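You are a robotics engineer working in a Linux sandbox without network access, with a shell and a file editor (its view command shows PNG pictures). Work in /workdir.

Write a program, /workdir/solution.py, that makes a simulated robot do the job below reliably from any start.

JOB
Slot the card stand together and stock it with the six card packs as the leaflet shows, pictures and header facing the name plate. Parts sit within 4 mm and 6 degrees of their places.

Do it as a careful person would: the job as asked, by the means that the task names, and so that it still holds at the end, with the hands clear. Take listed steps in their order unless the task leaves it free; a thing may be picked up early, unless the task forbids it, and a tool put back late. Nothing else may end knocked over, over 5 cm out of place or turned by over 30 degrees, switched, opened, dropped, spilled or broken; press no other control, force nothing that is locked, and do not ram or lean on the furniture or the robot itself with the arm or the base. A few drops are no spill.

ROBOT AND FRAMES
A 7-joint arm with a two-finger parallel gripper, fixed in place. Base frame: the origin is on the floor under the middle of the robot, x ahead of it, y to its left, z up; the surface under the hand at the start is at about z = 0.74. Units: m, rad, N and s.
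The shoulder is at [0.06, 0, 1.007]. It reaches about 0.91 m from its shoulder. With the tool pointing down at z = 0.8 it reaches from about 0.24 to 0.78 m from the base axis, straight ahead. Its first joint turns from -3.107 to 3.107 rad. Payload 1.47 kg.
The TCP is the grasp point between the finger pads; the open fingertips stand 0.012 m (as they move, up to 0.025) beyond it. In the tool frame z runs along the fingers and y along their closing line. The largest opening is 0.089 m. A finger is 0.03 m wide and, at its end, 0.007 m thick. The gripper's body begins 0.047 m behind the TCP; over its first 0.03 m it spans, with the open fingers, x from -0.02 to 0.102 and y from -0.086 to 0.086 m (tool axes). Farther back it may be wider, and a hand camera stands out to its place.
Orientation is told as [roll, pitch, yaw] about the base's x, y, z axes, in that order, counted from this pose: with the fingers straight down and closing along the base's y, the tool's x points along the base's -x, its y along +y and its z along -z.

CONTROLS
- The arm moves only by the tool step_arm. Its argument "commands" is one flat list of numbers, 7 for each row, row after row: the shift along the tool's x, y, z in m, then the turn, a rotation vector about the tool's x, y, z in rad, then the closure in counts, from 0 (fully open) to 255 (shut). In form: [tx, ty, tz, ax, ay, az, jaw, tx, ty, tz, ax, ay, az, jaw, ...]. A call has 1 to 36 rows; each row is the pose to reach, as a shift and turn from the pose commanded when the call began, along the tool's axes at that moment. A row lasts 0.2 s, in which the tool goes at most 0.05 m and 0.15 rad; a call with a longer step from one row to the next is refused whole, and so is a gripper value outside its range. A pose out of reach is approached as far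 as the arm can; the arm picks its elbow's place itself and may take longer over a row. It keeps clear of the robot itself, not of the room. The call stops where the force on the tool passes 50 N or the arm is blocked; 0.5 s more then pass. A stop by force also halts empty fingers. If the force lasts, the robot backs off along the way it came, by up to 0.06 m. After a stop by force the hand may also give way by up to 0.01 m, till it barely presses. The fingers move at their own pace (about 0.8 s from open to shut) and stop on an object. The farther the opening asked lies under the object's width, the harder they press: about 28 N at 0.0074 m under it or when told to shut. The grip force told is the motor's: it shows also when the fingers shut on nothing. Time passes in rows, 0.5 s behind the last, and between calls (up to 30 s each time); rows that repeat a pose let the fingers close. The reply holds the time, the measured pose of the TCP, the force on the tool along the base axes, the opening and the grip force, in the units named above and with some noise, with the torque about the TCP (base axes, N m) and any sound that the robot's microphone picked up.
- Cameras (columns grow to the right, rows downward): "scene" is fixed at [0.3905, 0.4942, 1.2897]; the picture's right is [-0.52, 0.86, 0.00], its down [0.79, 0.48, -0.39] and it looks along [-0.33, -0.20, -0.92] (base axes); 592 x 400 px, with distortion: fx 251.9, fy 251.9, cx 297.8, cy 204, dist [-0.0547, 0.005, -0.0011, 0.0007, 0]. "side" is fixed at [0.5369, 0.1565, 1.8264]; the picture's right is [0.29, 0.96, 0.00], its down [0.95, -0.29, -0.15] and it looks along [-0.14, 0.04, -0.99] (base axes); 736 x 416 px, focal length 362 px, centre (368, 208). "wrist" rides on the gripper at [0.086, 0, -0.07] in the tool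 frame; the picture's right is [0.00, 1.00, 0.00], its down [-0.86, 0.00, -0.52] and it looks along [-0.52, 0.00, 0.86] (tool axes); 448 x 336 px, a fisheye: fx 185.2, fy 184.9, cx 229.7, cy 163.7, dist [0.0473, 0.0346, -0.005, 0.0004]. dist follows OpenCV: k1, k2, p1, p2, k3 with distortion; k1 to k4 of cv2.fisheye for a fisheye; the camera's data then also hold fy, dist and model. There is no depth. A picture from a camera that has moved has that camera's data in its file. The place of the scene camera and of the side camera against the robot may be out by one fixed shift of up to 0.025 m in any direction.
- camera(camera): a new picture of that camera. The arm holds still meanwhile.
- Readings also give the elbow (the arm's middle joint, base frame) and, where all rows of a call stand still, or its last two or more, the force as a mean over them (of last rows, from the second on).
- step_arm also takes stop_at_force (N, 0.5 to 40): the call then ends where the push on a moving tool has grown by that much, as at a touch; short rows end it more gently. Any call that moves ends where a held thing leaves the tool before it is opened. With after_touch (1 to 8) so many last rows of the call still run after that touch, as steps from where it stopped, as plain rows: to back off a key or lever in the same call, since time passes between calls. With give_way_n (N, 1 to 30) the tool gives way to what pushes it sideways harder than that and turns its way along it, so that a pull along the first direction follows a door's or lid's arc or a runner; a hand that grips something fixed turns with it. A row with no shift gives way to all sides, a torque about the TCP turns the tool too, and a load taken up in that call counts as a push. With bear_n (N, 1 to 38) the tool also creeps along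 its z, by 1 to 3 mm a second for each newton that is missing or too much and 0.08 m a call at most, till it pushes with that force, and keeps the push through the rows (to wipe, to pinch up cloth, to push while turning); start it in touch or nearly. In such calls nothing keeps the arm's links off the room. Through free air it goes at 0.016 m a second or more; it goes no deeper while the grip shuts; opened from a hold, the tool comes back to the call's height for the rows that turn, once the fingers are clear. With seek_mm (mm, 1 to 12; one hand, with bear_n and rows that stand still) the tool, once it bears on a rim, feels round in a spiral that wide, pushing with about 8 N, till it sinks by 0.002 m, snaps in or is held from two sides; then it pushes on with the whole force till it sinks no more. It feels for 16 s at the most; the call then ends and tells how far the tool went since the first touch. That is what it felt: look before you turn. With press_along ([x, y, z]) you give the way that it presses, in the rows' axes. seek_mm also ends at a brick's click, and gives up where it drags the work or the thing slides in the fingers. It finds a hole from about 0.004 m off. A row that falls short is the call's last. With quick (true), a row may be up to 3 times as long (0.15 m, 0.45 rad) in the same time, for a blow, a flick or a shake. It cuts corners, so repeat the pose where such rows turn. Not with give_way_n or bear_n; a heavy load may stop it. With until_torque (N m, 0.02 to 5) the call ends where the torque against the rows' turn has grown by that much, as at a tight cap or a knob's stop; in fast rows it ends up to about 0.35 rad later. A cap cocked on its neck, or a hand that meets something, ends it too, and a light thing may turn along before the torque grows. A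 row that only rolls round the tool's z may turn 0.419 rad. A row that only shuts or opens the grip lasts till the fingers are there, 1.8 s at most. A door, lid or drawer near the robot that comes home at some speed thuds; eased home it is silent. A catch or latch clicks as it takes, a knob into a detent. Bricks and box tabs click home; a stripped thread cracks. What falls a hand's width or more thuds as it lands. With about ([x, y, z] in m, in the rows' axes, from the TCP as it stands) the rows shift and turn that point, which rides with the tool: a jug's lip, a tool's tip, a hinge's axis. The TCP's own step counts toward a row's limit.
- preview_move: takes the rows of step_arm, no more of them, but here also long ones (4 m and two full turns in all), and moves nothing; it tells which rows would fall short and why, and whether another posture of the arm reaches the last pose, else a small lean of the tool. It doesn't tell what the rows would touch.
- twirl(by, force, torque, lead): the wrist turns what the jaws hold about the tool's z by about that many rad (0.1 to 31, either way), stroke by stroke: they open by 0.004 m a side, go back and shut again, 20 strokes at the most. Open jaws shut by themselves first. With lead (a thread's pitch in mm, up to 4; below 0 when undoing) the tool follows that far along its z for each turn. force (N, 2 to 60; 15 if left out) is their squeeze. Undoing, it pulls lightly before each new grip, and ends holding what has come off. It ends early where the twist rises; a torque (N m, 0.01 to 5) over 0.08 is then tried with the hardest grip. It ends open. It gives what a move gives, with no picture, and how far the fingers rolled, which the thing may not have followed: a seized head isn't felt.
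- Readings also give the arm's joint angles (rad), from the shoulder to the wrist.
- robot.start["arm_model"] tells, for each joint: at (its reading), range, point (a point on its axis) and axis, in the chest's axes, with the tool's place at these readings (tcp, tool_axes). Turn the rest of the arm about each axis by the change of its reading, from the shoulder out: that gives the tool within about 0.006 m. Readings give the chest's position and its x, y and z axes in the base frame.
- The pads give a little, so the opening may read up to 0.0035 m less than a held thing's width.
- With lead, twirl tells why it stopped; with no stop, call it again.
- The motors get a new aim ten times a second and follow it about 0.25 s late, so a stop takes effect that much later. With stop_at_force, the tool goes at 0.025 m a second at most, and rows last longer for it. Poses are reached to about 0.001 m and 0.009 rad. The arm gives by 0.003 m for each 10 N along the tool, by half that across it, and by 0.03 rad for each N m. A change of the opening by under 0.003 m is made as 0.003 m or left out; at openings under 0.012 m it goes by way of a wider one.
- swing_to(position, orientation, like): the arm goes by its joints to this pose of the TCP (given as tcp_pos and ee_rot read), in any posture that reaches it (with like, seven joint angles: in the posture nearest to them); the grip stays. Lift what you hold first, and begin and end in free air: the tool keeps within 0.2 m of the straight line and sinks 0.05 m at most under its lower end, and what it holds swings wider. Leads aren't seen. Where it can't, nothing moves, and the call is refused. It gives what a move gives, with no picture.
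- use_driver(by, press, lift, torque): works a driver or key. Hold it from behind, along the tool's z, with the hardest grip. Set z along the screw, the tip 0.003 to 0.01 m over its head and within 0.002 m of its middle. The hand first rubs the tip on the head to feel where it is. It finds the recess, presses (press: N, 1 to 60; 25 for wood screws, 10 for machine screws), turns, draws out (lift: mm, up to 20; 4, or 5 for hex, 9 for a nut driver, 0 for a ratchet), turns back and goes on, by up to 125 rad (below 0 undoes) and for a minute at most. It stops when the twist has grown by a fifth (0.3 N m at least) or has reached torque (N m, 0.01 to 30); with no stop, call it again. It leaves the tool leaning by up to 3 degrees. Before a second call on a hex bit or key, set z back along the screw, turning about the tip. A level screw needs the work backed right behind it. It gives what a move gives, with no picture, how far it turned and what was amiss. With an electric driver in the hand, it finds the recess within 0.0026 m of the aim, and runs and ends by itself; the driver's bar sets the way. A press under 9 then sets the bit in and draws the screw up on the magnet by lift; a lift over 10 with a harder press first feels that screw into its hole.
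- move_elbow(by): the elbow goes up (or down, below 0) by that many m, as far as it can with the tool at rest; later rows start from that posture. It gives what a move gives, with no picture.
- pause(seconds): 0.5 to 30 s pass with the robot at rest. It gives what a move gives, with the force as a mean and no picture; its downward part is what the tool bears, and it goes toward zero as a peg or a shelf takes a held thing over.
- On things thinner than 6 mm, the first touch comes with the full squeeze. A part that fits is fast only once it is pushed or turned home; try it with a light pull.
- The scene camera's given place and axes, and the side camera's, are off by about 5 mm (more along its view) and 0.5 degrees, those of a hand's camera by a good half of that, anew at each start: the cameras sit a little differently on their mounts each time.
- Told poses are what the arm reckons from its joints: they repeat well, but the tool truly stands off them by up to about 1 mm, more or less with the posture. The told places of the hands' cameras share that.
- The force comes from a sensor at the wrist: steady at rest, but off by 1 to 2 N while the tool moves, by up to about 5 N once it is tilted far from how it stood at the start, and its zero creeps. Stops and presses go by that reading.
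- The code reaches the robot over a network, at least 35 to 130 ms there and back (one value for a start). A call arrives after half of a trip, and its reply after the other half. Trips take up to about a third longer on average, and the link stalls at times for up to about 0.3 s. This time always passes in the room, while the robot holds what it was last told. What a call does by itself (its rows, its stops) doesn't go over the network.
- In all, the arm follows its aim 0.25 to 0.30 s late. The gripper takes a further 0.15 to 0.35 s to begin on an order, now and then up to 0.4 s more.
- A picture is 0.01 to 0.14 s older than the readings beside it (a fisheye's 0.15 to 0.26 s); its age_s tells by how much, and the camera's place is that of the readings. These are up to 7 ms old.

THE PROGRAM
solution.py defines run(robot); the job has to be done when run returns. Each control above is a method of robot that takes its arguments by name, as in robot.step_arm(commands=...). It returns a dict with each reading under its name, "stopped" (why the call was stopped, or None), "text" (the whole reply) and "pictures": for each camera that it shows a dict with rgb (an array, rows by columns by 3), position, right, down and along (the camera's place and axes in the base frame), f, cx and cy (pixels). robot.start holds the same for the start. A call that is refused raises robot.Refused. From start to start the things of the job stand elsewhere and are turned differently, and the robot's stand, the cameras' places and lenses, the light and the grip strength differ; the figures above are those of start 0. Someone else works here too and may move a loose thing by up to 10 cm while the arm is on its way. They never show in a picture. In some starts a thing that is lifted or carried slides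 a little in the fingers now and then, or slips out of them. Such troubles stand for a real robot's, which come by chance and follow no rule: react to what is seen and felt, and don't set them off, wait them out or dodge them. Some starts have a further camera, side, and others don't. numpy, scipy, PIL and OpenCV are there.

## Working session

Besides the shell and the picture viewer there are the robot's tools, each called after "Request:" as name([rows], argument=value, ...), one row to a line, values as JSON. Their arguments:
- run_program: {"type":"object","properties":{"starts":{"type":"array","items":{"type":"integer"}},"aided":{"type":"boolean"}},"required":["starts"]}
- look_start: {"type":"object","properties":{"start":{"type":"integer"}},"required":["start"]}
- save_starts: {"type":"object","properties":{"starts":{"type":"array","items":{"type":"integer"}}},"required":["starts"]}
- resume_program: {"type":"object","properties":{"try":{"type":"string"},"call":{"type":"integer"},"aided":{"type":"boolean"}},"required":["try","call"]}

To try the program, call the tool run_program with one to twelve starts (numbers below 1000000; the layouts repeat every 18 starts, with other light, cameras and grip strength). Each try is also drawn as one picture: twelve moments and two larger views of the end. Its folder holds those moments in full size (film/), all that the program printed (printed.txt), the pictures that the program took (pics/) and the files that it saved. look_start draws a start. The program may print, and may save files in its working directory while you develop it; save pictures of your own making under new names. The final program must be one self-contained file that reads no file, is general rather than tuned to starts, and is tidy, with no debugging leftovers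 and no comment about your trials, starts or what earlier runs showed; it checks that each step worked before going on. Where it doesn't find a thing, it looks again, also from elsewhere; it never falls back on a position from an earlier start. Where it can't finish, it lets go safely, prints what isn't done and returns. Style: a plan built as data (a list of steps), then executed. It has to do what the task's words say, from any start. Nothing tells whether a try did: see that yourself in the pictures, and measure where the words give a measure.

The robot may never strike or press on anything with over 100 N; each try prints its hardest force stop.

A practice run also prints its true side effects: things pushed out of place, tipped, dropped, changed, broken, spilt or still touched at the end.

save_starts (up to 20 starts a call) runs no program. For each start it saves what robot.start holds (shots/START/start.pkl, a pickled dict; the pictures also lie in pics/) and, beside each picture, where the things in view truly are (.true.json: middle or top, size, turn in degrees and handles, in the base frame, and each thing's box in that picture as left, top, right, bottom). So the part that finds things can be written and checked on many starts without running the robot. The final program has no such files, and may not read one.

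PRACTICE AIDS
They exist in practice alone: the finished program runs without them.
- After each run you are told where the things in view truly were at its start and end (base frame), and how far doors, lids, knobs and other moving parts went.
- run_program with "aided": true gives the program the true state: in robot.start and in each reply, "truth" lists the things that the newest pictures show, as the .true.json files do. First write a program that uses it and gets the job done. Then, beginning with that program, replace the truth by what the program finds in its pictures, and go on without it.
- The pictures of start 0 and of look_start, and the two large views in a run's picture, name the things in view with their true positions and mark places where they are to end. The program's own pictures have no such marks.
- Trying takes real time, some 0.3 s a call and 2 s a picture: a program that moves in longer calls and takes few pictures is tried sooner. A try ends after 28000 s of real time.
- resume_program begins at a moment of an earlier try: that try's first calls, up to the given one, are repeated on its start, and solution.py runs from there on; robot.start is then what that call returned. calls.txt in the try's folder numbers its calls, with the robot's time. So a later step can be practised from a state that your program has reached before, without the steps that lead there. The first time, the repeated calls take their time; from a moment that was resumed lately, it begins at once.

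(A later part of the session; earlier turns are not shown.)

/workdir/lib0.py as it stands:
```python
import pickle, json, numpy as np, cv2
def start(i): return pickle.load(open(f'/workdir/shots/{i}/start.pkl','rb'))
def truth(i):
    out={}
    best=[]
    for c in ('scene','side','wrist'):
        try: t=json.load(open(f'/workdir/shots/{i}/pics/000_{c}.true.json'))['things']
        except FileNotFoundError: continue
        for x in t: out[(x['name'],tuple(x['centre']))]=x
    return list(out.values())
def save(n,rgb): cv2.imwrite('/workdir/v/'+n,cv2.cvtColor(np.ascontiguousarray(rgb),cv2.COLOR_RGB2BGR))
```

View /workdir/v/l.png

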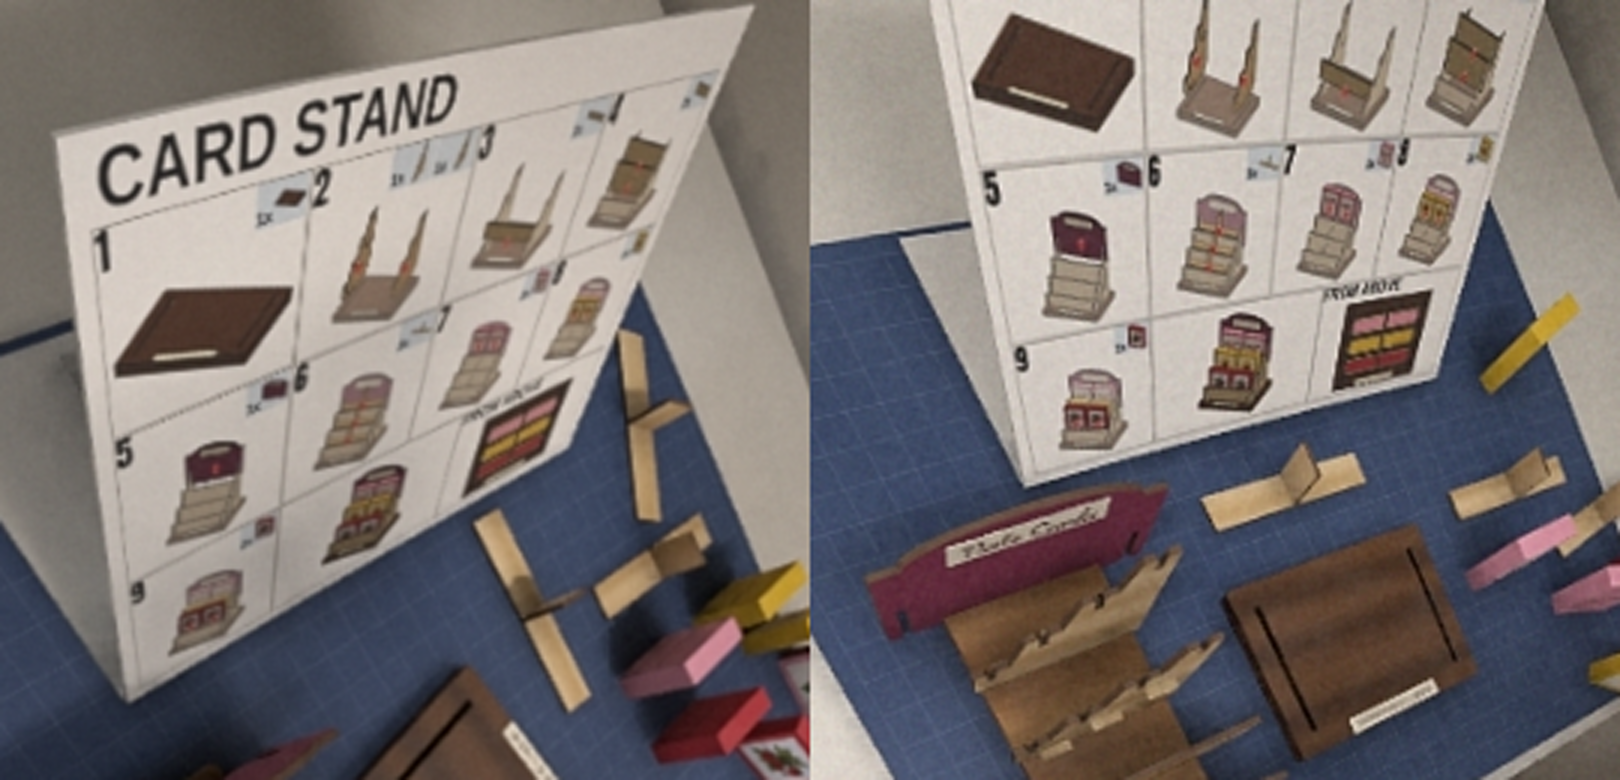

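```bash
cd /workdir; cat > base.py <<'E'
import numpy as np, cv2, pickle
from scipy.spatial.transform import Rotation as Rot
R0=np.diag([-1.,1.,-1.])
def Rz(a): return Rot.from_euler('z',a).as_matrix()
def Ry(a): return Rot.from_euler('y',a).as_matrix()
def Rx(a): return Rot.from_euler('x',a).as_matrix()
def rot_of(r): return Rot.from_euler('xyz',r['ee_rot']).as_matrix()@R0
def eul(R): return Rot.from_matrix(R@R0.T).as_euler('xyz').tolist()
class Arm:
    def __init__(s,robot):
        s.r=robot; s.take(robot.start); s.jaw=0; s.log=[]
    def take(s,r):
        s.last=r; s.p=np.array(r['tcp_pos']); s.R=rot_of(r); return r
    def go(s,p,R,jaw=None,step=0.04,**kw):
        if jaw is not None: s.jaw=jaw
        p=np.array(p,float)
        while True:
            d=s.R.T@(p-s.p); w=Rot.from_matrix(s.R.T@R).as_rotvec()
            n=int(max(1,np.ceil(np.linalg.norm(d)/step),np.ceil(np.linalg.norm(w)/0.14)))
            rows=[]
            for k in range(1,min(n,36)+1): rows+=list(d*k/n)+list(w*k/n)+[s.jaw]
            r=s.take(s.r.step_arm(commands=[float(x) for x in rows],**kw))
            if n<=36 or r['stopped']: break
        if r['stopped'] or np.linalg.norm(s.p-p)>0.003: print('go',p.round(3),s.p,r['stopped'],r['text'][:300] if r['stopped'] else '')
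        return r
    def swing(s,p,R,**kw):
        return s.take(s.r.swing_to(position=[float(x) for x in p],orientation=eul(R),**kw))
    def shot(s,tag=''):
        r=s.take(s.r.camera(camera='wrist')); s.log.append(dict(tag=tag,p=s.p,R=s.R,q=r['joint angles'],pic=r['pictures']['wrist'],truth=r.get('truth'),width=r['width'])); return r
CAMP=np.array([0.086,0,-0.07]); CAMA=np.array([-0.5167,0,0.8562])
def view(target,dist,az,el):
    "tool pose so that the camera looks at target, heading az, looking down by el"
    R=Rz(az)@Ry(el-np.arctan2(0.8562,0.5167))@R0
    c=np.array(target)-dist*(R@CAMA)
    return c-R@CAMP,R
E
cat base.py > solution.py; cat >> solution.py <<'E'
def run(robot):
    a=Arm(robot)
    print(robot.start.keys()); 
    T=robot.start['truth']; print(T)
    print(robot.preview_move(commands=[0,0,0.1,0,0,0,0,-1,0,0,0,0,0,0]))
    r=a.go(a.p+[0,0,0.05],a.R); print({k:v for k,v in r.items() if k not in('pictures','truth')}, r.get('pictures',{}).keys())
    D=np.radians
    def v(tag,t,d,az,el):
        p,R=view(t,d,D(az),D(el))
        try:
            a.swing(p,R)
        except robot.Refused as e:
            print(tag,'refused',e); return
        a.shot(tag); print(tag,p.round(3),a.p,a.last['joint angles'],a.last['t'])
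    pl=[0.46,0.205,0.76]
    v('pl',pl,0.33,45,80)
    v('pl',pl,0.22,45,85)
    v('pl',pl,0.20,45,60)
    v('pl',pl,0.20,-45,70)
    v('pl',pl,0.33,45,80)
    v('leaf',[0.72,0.42,0.9],0.36,45,35)
    v('leaf',[0.70,0.40,0.86],0.26,45,35)
    v('leaf',[0.66,0.47,0.93],0.20,45,30)
    v('leaf',[0.77,0.36,0.93],0.20,45,30)
    v('leaf',[0.62,0.43,0.85],0.20,45,35)
    v('leaf',[0.73,0.32,0.85],0.20,45,35)
    v('rack',[0.28,0.38,0.8],0.36,45,80)
    v('rack',[0.28,0.38,0.8],0.28,45,60)
    v('rack',[0.28,0.38,0.8],0.28,45,45)
    v('rack',[0.28,0.38,0.8],0.28,90,55)
    v('rack',[0.28,0.38,0.8],0.28,135,55)
    v('rack',[0.28,0.38,0.8],0.36,135,80)
    v('rack',[0.28,0.38,0.8],0.28,0,55)
    v('rack',[0.28,0.38,0.8],0.28,-45,55)
    v('rack',[0.28,0.38,0.8],0.36,0,80)
    v('sh',[0.62,0.226,0.76],0.3,45,70)
    v('sh',[0.62,0.226,0.76],0.18,45,50)
    v('sh',[0.62,0.226,0.76],0.2,-20,60)
    v('pk',[0.62,0.0,0.78],0.3,0,70)
    v('pk',[0.62,0.0,0.78],0.25,0,50)
    pickle.dump(a.log,open('log.pkl','wb'))
E
```

```text
(no output)
```

Request:
run_program(starts=[3], aided=true)

```text
start 3: the program crashed; ended at 8 s after 4 calls; force stops 0; side effects: none; picture: runs/003_start3/film.png
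truly, at the start (base frame, m): stand plinth middle [0.46, 0.205, 0.755], turned -45.0 degrees; stepped side middle [0.295, 0.393, 0.824], turned -135.0 degrees; stepped side middle [0.338, 0.437, 0.824], turned -135.0 degrees; low rail middle [0.198, 0.297, 0.771], turned -45.0 degrees; tall rail middle [0.23, 0.329, 0.788], turned -45.0 degrees; tall rail middle [0.262, 0.361, 0.788], turned -45.0 degrees; header panel middle [0.375, 0.474, 0.814], turned -45.0 degrees; divided shelf middle [0.693, 0.085, 0.772], turned -45.0 degrees; strawberry card pack middle [0.555, 0.032, 0.784], turned -42.0 degrees; strawberry card pack middle [0.631, 0.012, 0.784], turned -53.0 degrees; divided shelf middle [0.803, 0.147, 0.772], turned -142.0 degrees; sunflower card pack middle [0.783, -0.002, 0.784], turned 73.0 degrees; sunflower card pack middle [0.681, -0.029, 0.784], turned -131.0 degrees; divided shelf middle [0.62, 0.226, 0.772], turned 136.0 degrees; rose card pack middle [0.485, -0.048, 0.784], turned -49.0 degrees; rose card pack middle [0.718, -0.082, 0.784], turned -145.0 degrees
truly, at the end (base frame, m): stand plinth middle [0.46, 0.205, 0.755], turned -45.0 degrees; stepped side middle [0.295, 0.393, 0.824], turned -135.0 degrees; stepped side middle [0.338, 0.437, 0.824], turned -135.0 degrees; low rail middle [0.198, 0.297, 0.771], turned -45.0 degrees; tall rail middle [0.23, 0.329, 0.788], turned -45.0 degrees; tall rail middle [0.262, 0.361, 0.788], turned -45.0 degrees; header panel middle [0.375, 0.474, 0.814], turned -45.0 degrees; divided shelf middle [0.693, 0.085, 0.772], turned -45.0 degrees; strawberry card pack middle [0.555, 0.032, 0.784], turned -42.0 degrees; strawberry card pack middle [0.631, 0.012, 0.784], turned -53.0 degrees; divided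 shelf middle [0.803, 0.147, 0.772], turned -142.0 degrees; sunflower card pack middle [0.783, -0.002, 0.784], turned 73.0 degrees; sunflower card pack middle [0.681, -0.029, 0.784], turned -131.0 degrees; divided shelf middle [0.62, 0.226, 0.772], turned 136.0 degrees; rose card pack middle [0.485, -0.048, 0.784], turned -49.0 degrees; rose card pack middle [0.718, -0.082, 0.784], turned -145.0 degrees
0.784], 'size': [0.076, 0.02, 0.076], 'yaw': 73.0, 'tilt': 0, 'foot_top_z': [0.746, 0.822]}, {'name': 'sunflower card pack', 'centre': [0.681, -0.029, 0.784], 'size': [0.076, 0.02, 0.076], 'yaw': -131.0, 'tilt': 0, 'foot_top_z': [0.746, 0.822]}, {'name': 'divided shelf', 'centre': [0.62, 0.226, 0.772], 'size': [0.162, 0.029, 0.053], 'yaw': 136.0, 'tilt': 0, 'foot_top_z': [0.746, 0.799]}, {'name': 'rose card pack', 'centre': [0.485, -0.048, 0.784], 'size': [0.076, 0.02, 0.076], 'yaw': -49.0, 'tilt': 0, 'foot_top_z': [0.746, 0.822]}, {'name': 'rose card pack', 'centre': [0.718, -0.082, 0.784], 'size': [0.076, 0.02, 0.076], 'yaw': -145.0, 'tilt': 0, 'foot_top_z': [0.746, 0.822]}], 'pictures': {}}
{'stopped': None, 'text': "t: 1.2\ntcp_pos: [0.4477, 0.0081, 1.0733]\nee_rot: [-0.002, -0.002, 0.002]\nft_force: [0.4, 0.2, -0.2]\nwrist_torque: [-0.03, 0.06, 0.0]\nwidth: 0.0889\ngrip_force: 0.1\njoint angles: [1.431, -0.764, -0.967, 2.009, -0.609, 1.62, -2.553]\nelbow: [0.078, -0.1849, 1.2391]\njoints allow a turn about the tool's z of: [6.109, -1.047]\nchest position: [0.0001, -0.0003, 1.0072]\nchest axes: [[1.0, 0.0, 0.0], [0.0, 1.0, 0.0], [0.0, 0.0, 1.0]]", 't': 1.2, 'tcp_pos': [0.4477, 0.0081, 1.0733], 'ee_rot': [-0.002, -0.002, 0.002], 'ft_force': [0.4, 0.2, -0.2], 'wrist_torque': [-0.03, 0.06, 0.0], 'width': 0.0889, 'grip_force': 0.1, 'joint angles': [1.431, -0.764, -0.967,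 2.009, -0.609, 1.62, -2.553], 'elbow': [0.078, -0.1849, 1.2391], "joints allow a turn about the tool's z of": [6.109, -1.047], 'chest position': [0.0001, -0.0003, 1.0072], 'chest axes': [[1.0, 0.0, 0.0], [0.0, 1.0, 0.0], [0.0, 0.0, 1.0]]} dict_keys([])
Traceback (most recent call last):
  File "solution.py", line 51, in run
    v('pl',pl,0.33,45,80)
    ~^^^^^^^^^^^^^^^^^^^^
  File "solution.py", line 49, in v
    a.shot(tag); print(tag,p.round(3),a.p,a.last['joint angles'],a.last['t'])
    ~~~~~~^^^^^
  File "solution.py", line 29, in shot
    r=s.take(s.r.camera(camera='wrist')); s.log.append(dict(tag=tag,p=s.p,R=s.R,q=r['joint angles'],pic=r['pictures']['wrist'],truth=r.get('truth'),width=r['width'])); return r
  File "solution.py", line 13, in take
    s.last=r; s.p=np.array(r['tcp_pos']); s.R=rot_of(r); return r
                           ~^^^^^^^^^^^
KeyError: 'tcp_pos'
```

Request:
run_program(starts=[3])

```text
start 3: the program ran to its end; ended at 80 s after 53 calls; force stops 0; side effects: none; picture: runs/004_start3/film.png
truly, at the start (base frame, m): stand plinth middle [0.46, 0.205, 0.755], turned -45.0 degrees; stepped side middle [0.295, 0.393, 0.824], turned -135.0 degrees; stepped side middle [0.338, 0.437, 0.824], turned -135.0 degrees; low rail middle [0.198, 0.297, 0.771], turned -45.0 degrees; tall rail middle [0.23, 0.329, 0.788], turned -45.0 degrees; tall rail middle [0.262, 0.361, 0.788], turned -45.0 degrees; header panel middle [0.375, 0.474, 0.814], turned -45.0 degrees; divided shelf middle [0.693, 0.085, 0.772], turned -45.0 degrees; strawberry card pack middle [0.555, 0.032, 0.784], turned -42.0 degrees; strawberry card pack middle [0.631, 0.012, 0.784], turned -53.0 degrees; divided shelf middle [0.803, 0.147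, 0.772], turned -142.0 degrees; sunflower card pack middle [0.783, -0.002, 0.784], turned 73.0 degrees; sunflower card pack middle [0.681, -0.029, 0.784], turned -131.0 degrees; divided shelf middle [0.62, 0.226, 0.772], turned 136.0 degrees; rose card pack middle [0.485, -0.048, 0.784], turned -49.0 degrees; rose card pack middle [0.718, -0.082, 0.784], turned -145.0 degrees
truly, at the end (base frame, m): stand plinth middle [0.46, 0.205, 0.755], turned -45.0 degrees; stepped side middle [0.295, 0.393, 0.824], turned -135.0 degrees; stepped side middle [0.338, 0.437, 0.824], turned -135.0 degrees; low rail middle [0.198, 0.297, 0.771], turned -45.0 degrees; tall rail middle [0.23, 0.329, 0.788], turned -45.0 degrees; tall rail middle [0.262, 0.361, 0.788], turned -45.0 degrees; header panel middle [0.375, 0.474, 0.814], turned -45.0 degrees; divided shelf middle [0.693, 0.085, 0.772], turned -45.0 degrees; strawberry card pack middle [0.555, 0.032, 0.784], turned -42.0 degrees; strawberry card pack middle [0.631, 0.012, 0.784], turned -53.0 degrees; divided shelf middle [0.803, 0.147, 0.772], turned -142.0 degrees; sunflower card pack middle [0.783, -0.002, 0.784], turned 73.0 degrees; sunflower card pack middle [0.681, -0.029, 0.784], turned -131.0 degrees; divided shelf middle [0.62, 0.226, 0.772], turned 136.0 degrees; rose card pack middle [0.485, -0.048, 0.784], turned -49.0 degrees; rose card pack middle [0.718, -0.082, 0.784], turned -145.0 degrees
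.5
pl [0.479 0.224 0.878] [0.4791 0.2241 0.878 ] [1.468, 1.042, -1.379, 1.602, 0.71, 1.705, 2.33] 8.7
pl [0.449 0.194 0.862] [0.4488 0.194  0.8616] [1.901, 0.824, -1.593, 2.239, 0.916, 1.161, 2.154] 10.4
pl [0.462 0.203 0.863] [0.4619 0.203  0.8626] [2.515, -0.251, -2.091, 2.201, -0.044, 0.887, -1.909] 15.9
pl [0.458 0.203 0.989] [0.4584 0.2039 0.9883] [1.609, 0.929, -1.639, 1.642, 0.646, 1.824, 2.257] 21.5
leaf [0.587 0.287 1.077] [0.5873 0.2867 1.0771] [1.648, 0.63, -1.587, 1.667, 0.935, 1.218, 2.3] 23.2
leaf [0.625 0.325 0.98 ] [0.6249 0.3252 0.9796] [1.456, 0.785, -1.333, 1.639, 1.112, 1.072, 2.243] 24.4
leaf [0.615 0.425 1.01 ] [0.6147 0.4237 1.0102] [1.487, 0.831, -1.283, 1.471, 1.117, 1.026, 2.431] 26.4
leaf [0.725 0.315 1.01 ] [0.725  0.3139 1.0107] [0.923, 0.749, -0.852, 1.236, 0.911, 1.009, 2.334] 28.2
leaf [0.58  0.39  0.936] [0.5797 0.389  0.9355] [1.403, 0.56, -0.92, 1.754, 0.787, 0.728, 2.485] 29.9
leaf [0.69  0.28  0.936] [0.6899 0.2798 0.9358] [0.99, 0.681, -0.82, 1.517, 0.871, 0.881, 2.244] 31.3
rack [0.275 0.375 1.058] [0.2751 0.3739 1.0588] [2.025, 1.033, -1.88, 1.482, 0.855, 2.206, 2.642] 33.8
rack [0.241 0.341 0.971] [0.241  0.3406 0.9709] [1.431, -0.278, -0.325, 2.297, -0.089, 1.133, -2.77] 41.6
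rack [0.211 0.311 0.951] [0.211  0.3108 0.95  ] [1.674, -0.658, -0.473, 2.67, -0.51, 0.906, -2.386] 43.1
rack [0.28  0.31  0.965] [0.2798 0.3096 0.965 ] [-0.101, -0.572, 0.897, 2.372, 0.538, 1.161, 2.075] 49.0
rack [0.33  0.33  0.965] [0.3296 0.3301 0.9652] [0.405, -0.154, 0.426, 2.199, 0.152, 1.087, 1.536] 50.6
rack [0.285 0.375 1.058] [0.2854 0.3741 1.0582] [0.796, -0.045, 0.403, 1.84, -0.318, 1.501, 2.03] 52.1
rack [0.21  0.38  0.965] [0.21   0.3798 0.9658] [1.333, -0.216, -0.099, 2.279, -0.101, 1.059, -1.854] 57.4
rack [0.23  0.43  0.965] [0.2301 0.4297 0.9652] [1.267, 0.003, -0.045, 2.037, -0.068, 1.134, -1.107] 59.2
rack [0.273 0.38  1.058] [0.2722 0.3794 1.0585] [1.075, 0.026, -0.178, 1.745, 0.29, 1.607, -2.274] 61.5
sh [0.598 0.204 0.957] [0.5971 0.2029 0.9568] [1.044, 0.761, -1.031, 1.306, 0.51, 1.562, 2.416] 67.7
sh [0.606 0.212 0.842] [0.6057 0.2124 0.8417] [0.986, 0.559, -0.717, 1.85, 0.6, 0.792, 2.314] 69.5
sh [0.606 0.231 0.862] [0.6051 0.2314 0.8611] [0.169, 0.539, 0.278, 1.634, -0.15, 1.005, -2.299] 75.6
pk [0.588 0.    0.977] [ 5.880e-01 -5.000e-04  9.764e-01] [-0.913, 1.112, 1.689, 1.443, -1.011, 1.89, -2.52] 78.3
pk [0.555 0.    0.916] [5.552e-01 1.000e-04 9.159e-01] [-1.344, 1.133, 1.752, 2.089, -1.211, 1.393, -2.358] 80.0
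```

```bash
cd /workdir; ls runs/004_start3 runs/004_start3/pics | head -20; cat > sheet.py <<'E'
import sys,pickle,numpy as np,cv2
from lib0 import save
L=pickle.load(open(sys.argv[1],'rb')); idx=eval(sys.argv[2]); sc=float(sys.argv[3]); nc=int(sys.argv[4])
ims=[]
for i in idx:
    im=L[i]['pic']['rgb'].astype(np.float32)/255
    im=(np.clip(im/np.percentile(im,99.5),0,1)**0.7*255).astype(np.uint8)
    im=cv2.resize(im,None,fx=sc,fy=sc,interpolation=cv2.INTER_CUBIC); cv2.putText(im,str(i),(5,25),0,0.8,(0,255,0),2); ims.append(im)
while len(ims)%nc: ims.append(ims[0]*0)
save('s.png',np.vstack([np.hstack(ims[i:i+nc]) for i in range(0,len(ims),nc)]))
E
python3 sheet.py runs/004_start3/log.pkl "[1,2,3,4]" 2 2
```

```text
runs/004_start3:
calls.txt
film
film.png
log.pkl
pics
printed.txt
solution.py

runs/004_start3/pics:
000_scene.json
000_scene.png
000_side.json
000_side.png
000_wrist.json
000_wrist.png
003_wrist.json
003_wrist.png
006_wrist.json
006_wrist.png
```

View /workdir/v/s.png

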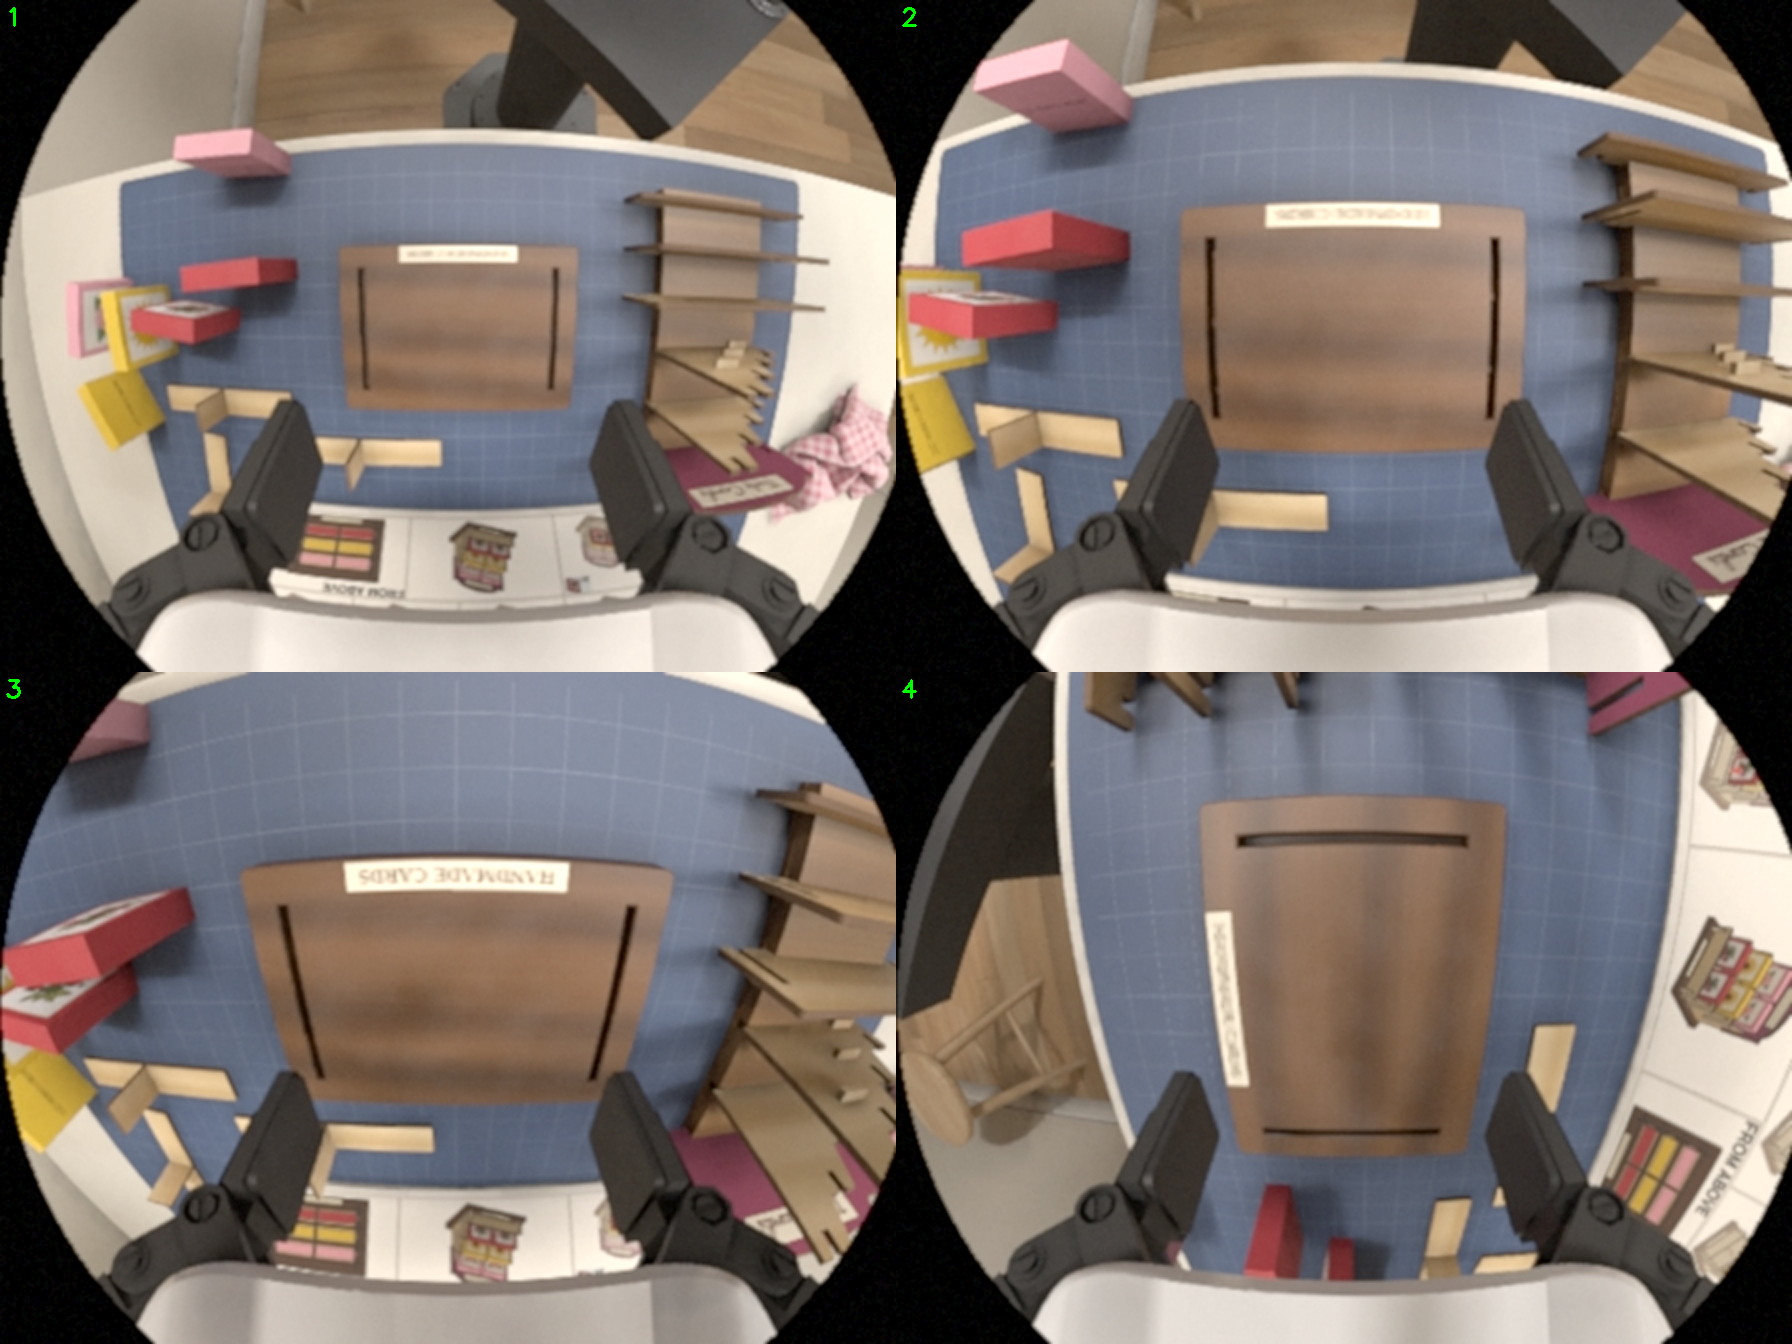

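```bash
cd /workdir; sed -i "s/im=L\[i\]\['pic'\]\['rgb'\]/im=L[i]['pic']['rgb'][::-1,::-1][50:]/" sheet.py; python3 sheet.py runs/004_start3/log.pkl "[8,9,10,11]" 2.2 2
```

```text
(no output)
```

View /workdir/v/s.png

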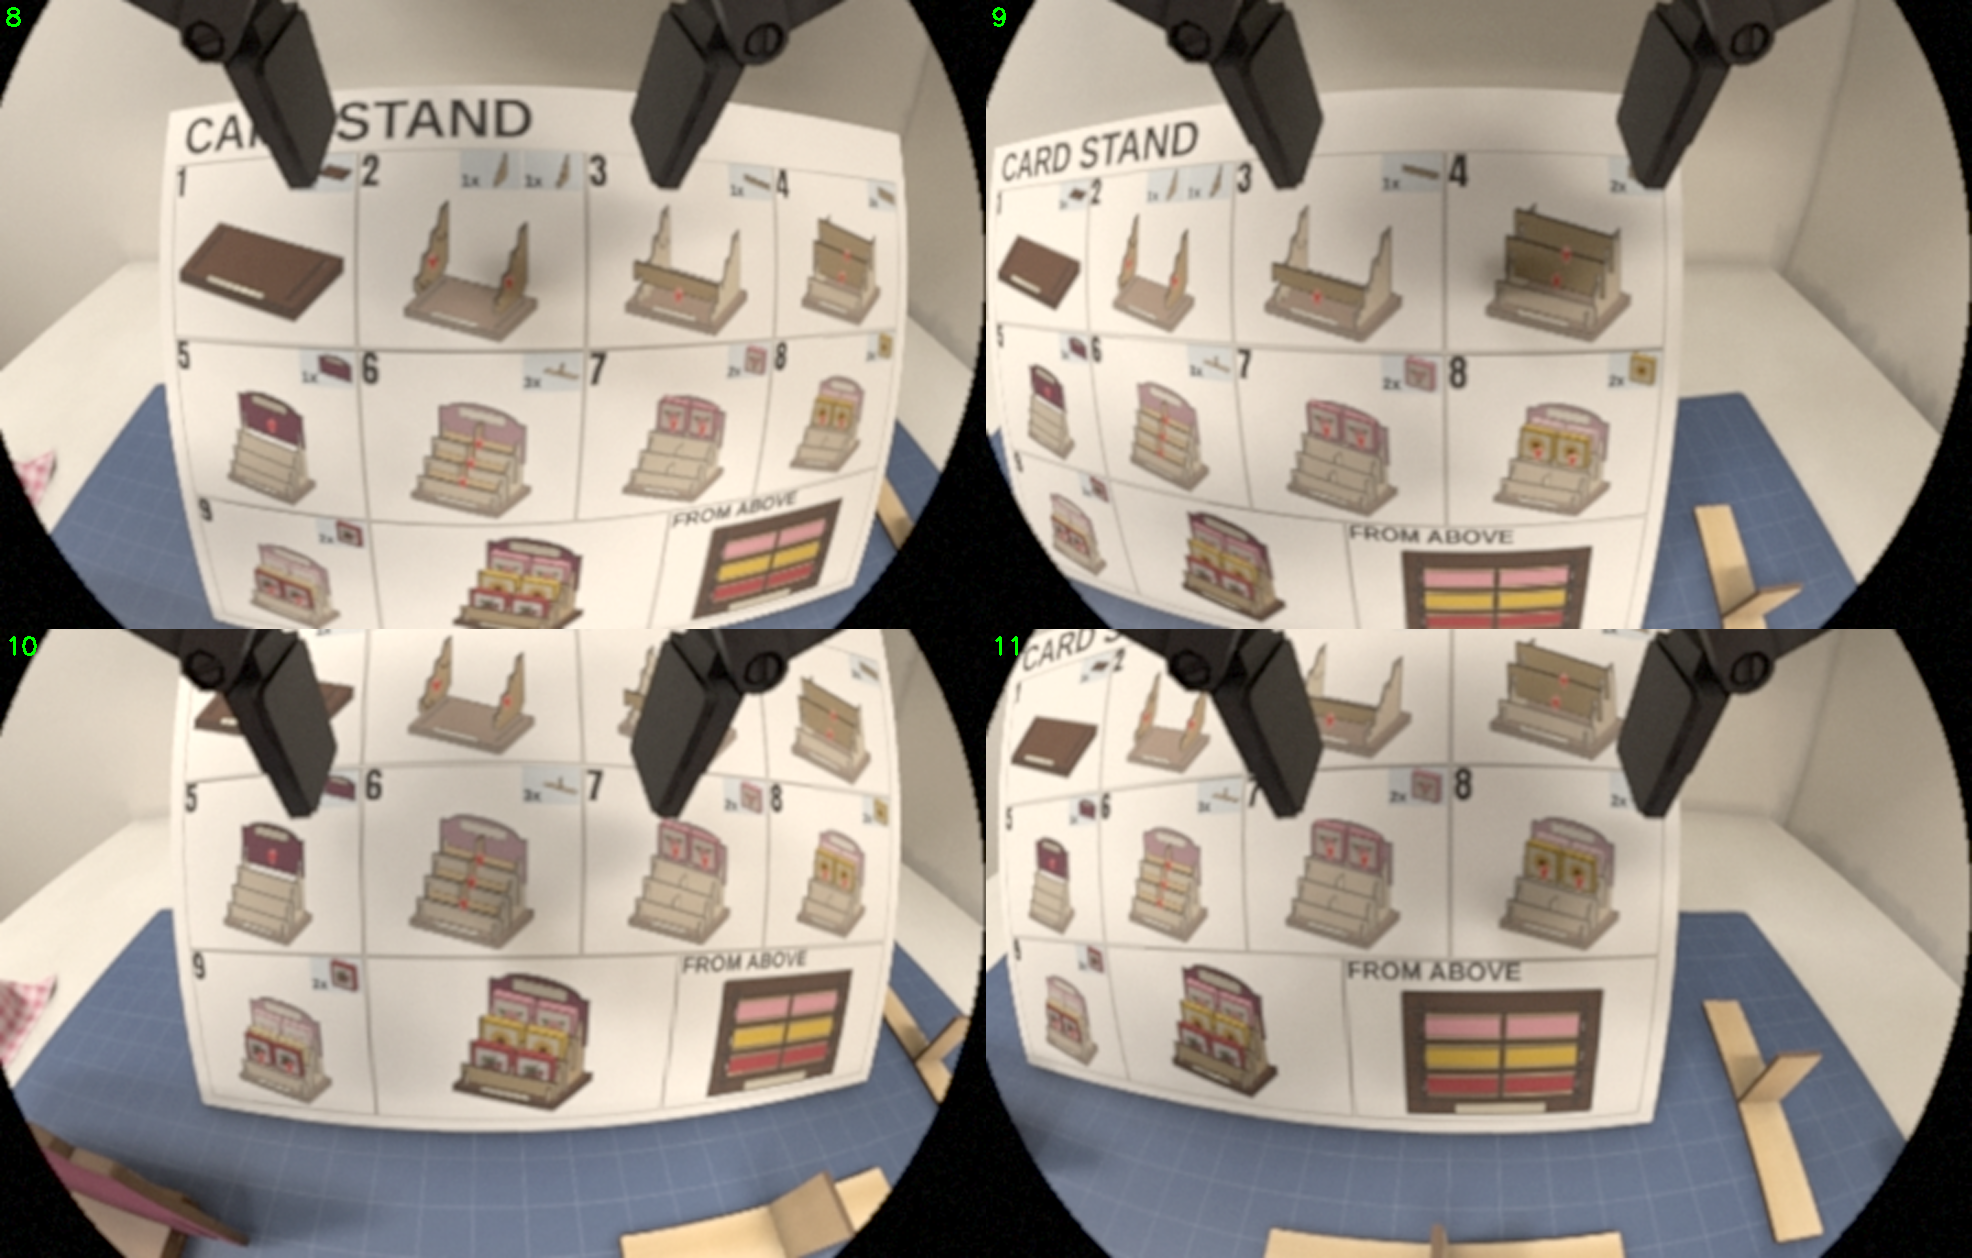

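```bash
cd /workdir; python3 sheet.py runs/004_start3/log.pkl "[12,13,14,15,16,17,18,19,20]" 1.45 3
```

```text
(no output)
```

View /workdir/v/s.png

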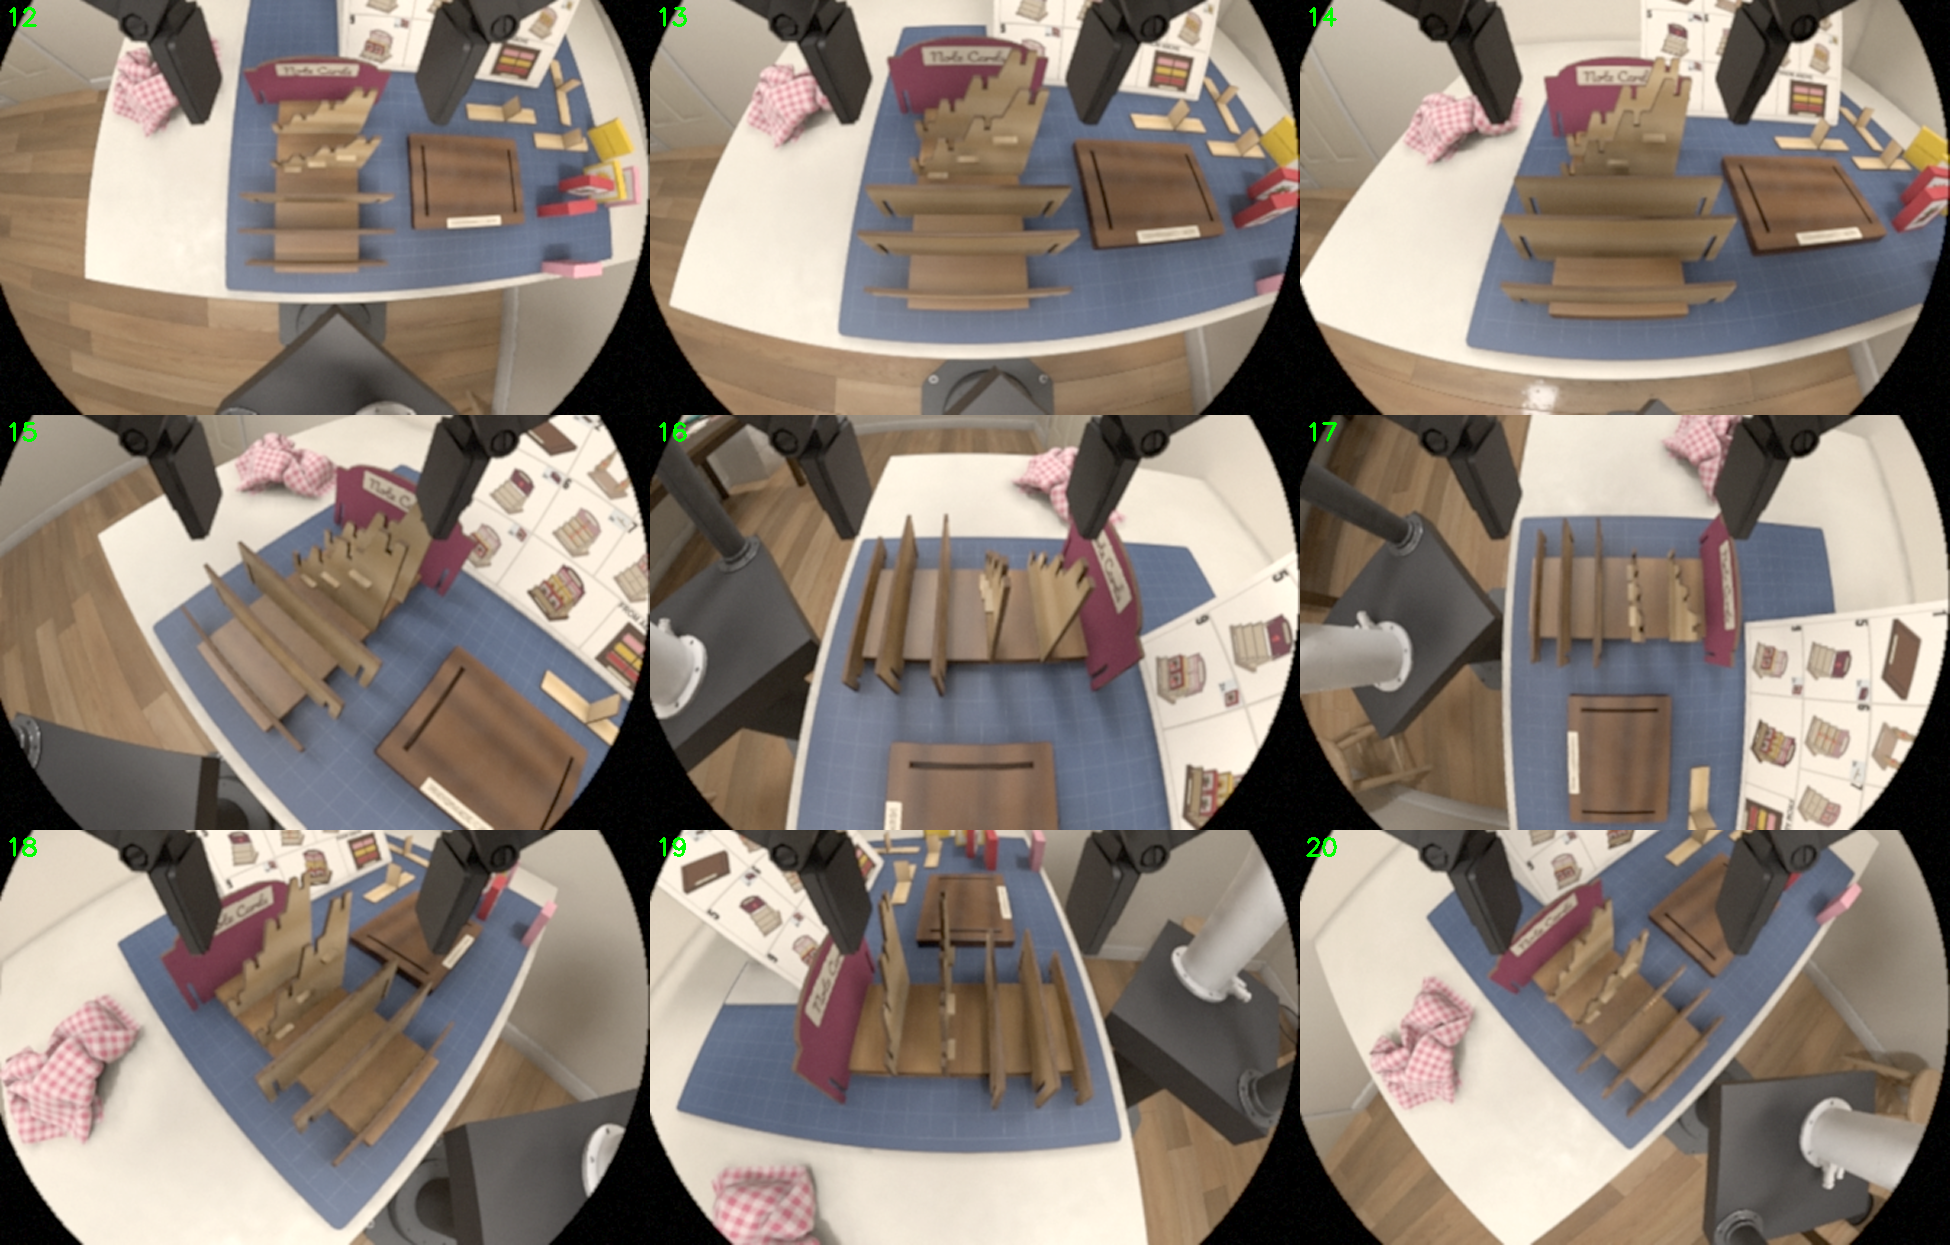

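```bash
cd /workdir; cat >> lib0.py <<'E'
def proj(pic,P):
    M=np.array([pic['right'],pic['down'],pic['along']]); Q=(P-np.array(pic['position']))@M.T
    k=pic.get('dist',[0,0,0,0,0])
    if pic.get('model')=='fisheye':
        r=np.hypot(Q[...,0],Q[...,1])+1e-12; th=np.arctan2(r,Q[...,2]); t2=th*th
        d=th*(1+t2*(k[0]+t2*(k[1]+t2*(k[2]+t2*k[3]))))/r
        return np.stack([pic['cx']+pic['f']*d*Q[...,0],pic['cy']+pic['fy']*d*Q[...,1]],-1)
    x=Q[...,0]/Q[...,2]; y=Q[...,1]/Q[...,2]; r2=x*x+y*y; d=1+r2*(k[0]+r2*(k[1]+r2*k[4]))
    return np.stack([pic['cx']+pic['f']*(x*d+2*k[2]*x*y+k[3]*(r2+2*x*x)),pic['cy']+pic.get('fy',pic['f'])*(y*d+k[2]*(r2+2*y*y)+2*k[3]*x*y)],-1)
def rect(pic,o,ex,ey,xr,yr,s=5000,grid=True,gam=0.7):
    xs=np.arange(xr[0],xr[1],1/s); ys=np.arange(yr[1],yr[0],-1/s)
    P=np.array(o)+xs[None,:,None]*np.array(ex)+ys[:,None,None]*np.array(ey)
    uv=proj(pic,P).astype(np.float32)
    im=cv2.remap(pic['rgb'],uv[...,0],uv[...,1],cv2.INTER_CUBIC).astype(np.float32)
    im=(np.clip(im/np.percentile(im,99),0,1)**gam*255).astype(np.uint8)
    if grid:
        for x in np.arange(np.ceil(xr[0]*100),xr[1]*100):
            c=int(round((x/100-xr[0])*s)); cv2.putText(im,'%d'%(x*10),(c-10,im.shape[0]-3),0,0.35,(0,255,0),1)
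            for y in np.arange(np.ceil(yr[0]*100),yr[1]*100):
                r=int(round((yr[1]-y/100)*s)); cv2.circle(im,(c,r),1,(0,255,0),-1)
        for y in np.arange(np.ceil(yr[0]*100),yr[1]*100):
            r=int(round((yr[1]-y/100)*s)); cv2.putText(im,'%d'%(y*10),(0,r+4),0,0.35,(0,255,0),1)
    return im
E
python3 -c "
from lib0 import *
L=pickle.load(open('runs/004_start3/log.pkl','rb'))
s=np.sqrt(.5); ex=np.array([s,-s,0]); n=np.array([s,s,0]); ez=np.array([0,0,1.])
o=np.array([0.295,0.393,0.752])+n*0.001
a=[rect(L[i]['pic'],o,ex,ez,(-0.08,0.08),(-0.01,0.155),4000) for i in (13,14,18)]
save('s.png',np.hstack(a))
"
```

```text
(no output)
```

View /workdir/v/s.png

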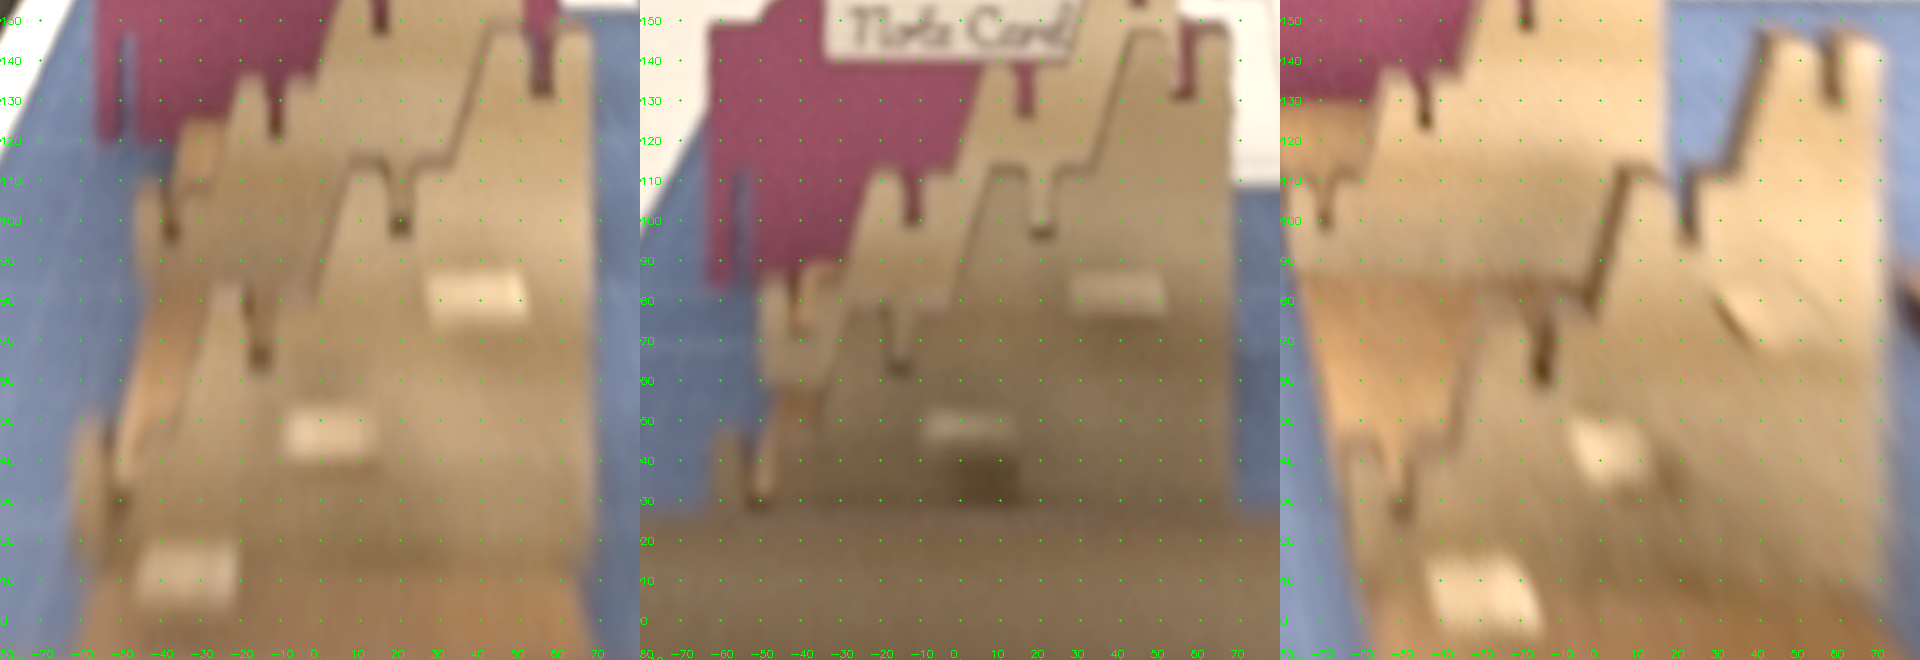

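Request:
save_starts(starts=[18,20,26,28,34,1000,1001,5003,77777,123456,654321,999999])

```text
shots/18: start.pkl, pics/000_scene.true.json, pics/000_wrist.true.json, pics/000_side.true.json
shots/20: start.pkl, pics/000_scene.true.json, pics/000_wrist.true.json, pics/000_side.true.json
shots/26: start.pkl, pics/000_scene.true.json, pics/000_wrist.true.json, pics/000_side.true.json
shots/28: start.pkl, pics/000_scene.true.json, pics/000_wrist.true.json, pics/000_side.true.json
shots/34: start.pkl, pics/000_scene.true.json, pics/000_wrist.true.json, pics/000_side.true.json
shots/1000: start.pkl, pics/000_scene.true.json, pics/000_wrist.true.json, pics/000_side.true.json
shots/1001: start.pkl, pics/000_scene.true.json, pics/000_wrist.true.json, pics/000_side.true.json
shots/5003: start.pkl, pics/000_scene.true.json, pics/000_wrist.true.json, pics/000_side.true.json
shots/77777: start.pkl, pics/000_scene.true.json, pics/000_wrist.true.json, pics/000_side.true.json
shots/123456: start.pkl, pics/000_scene.true.json, pics/000_wrist.true.json, pics/000_side.true.json
shots/654321: start.pkl, pics/000_scene.true.json, pics/000_wrist.true.json, pics/000_side.true.json
shots/999999: start.pkl, pics/000_scene.true.json, pics/000_wrist.true.json, pics/000_side.true.json
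```

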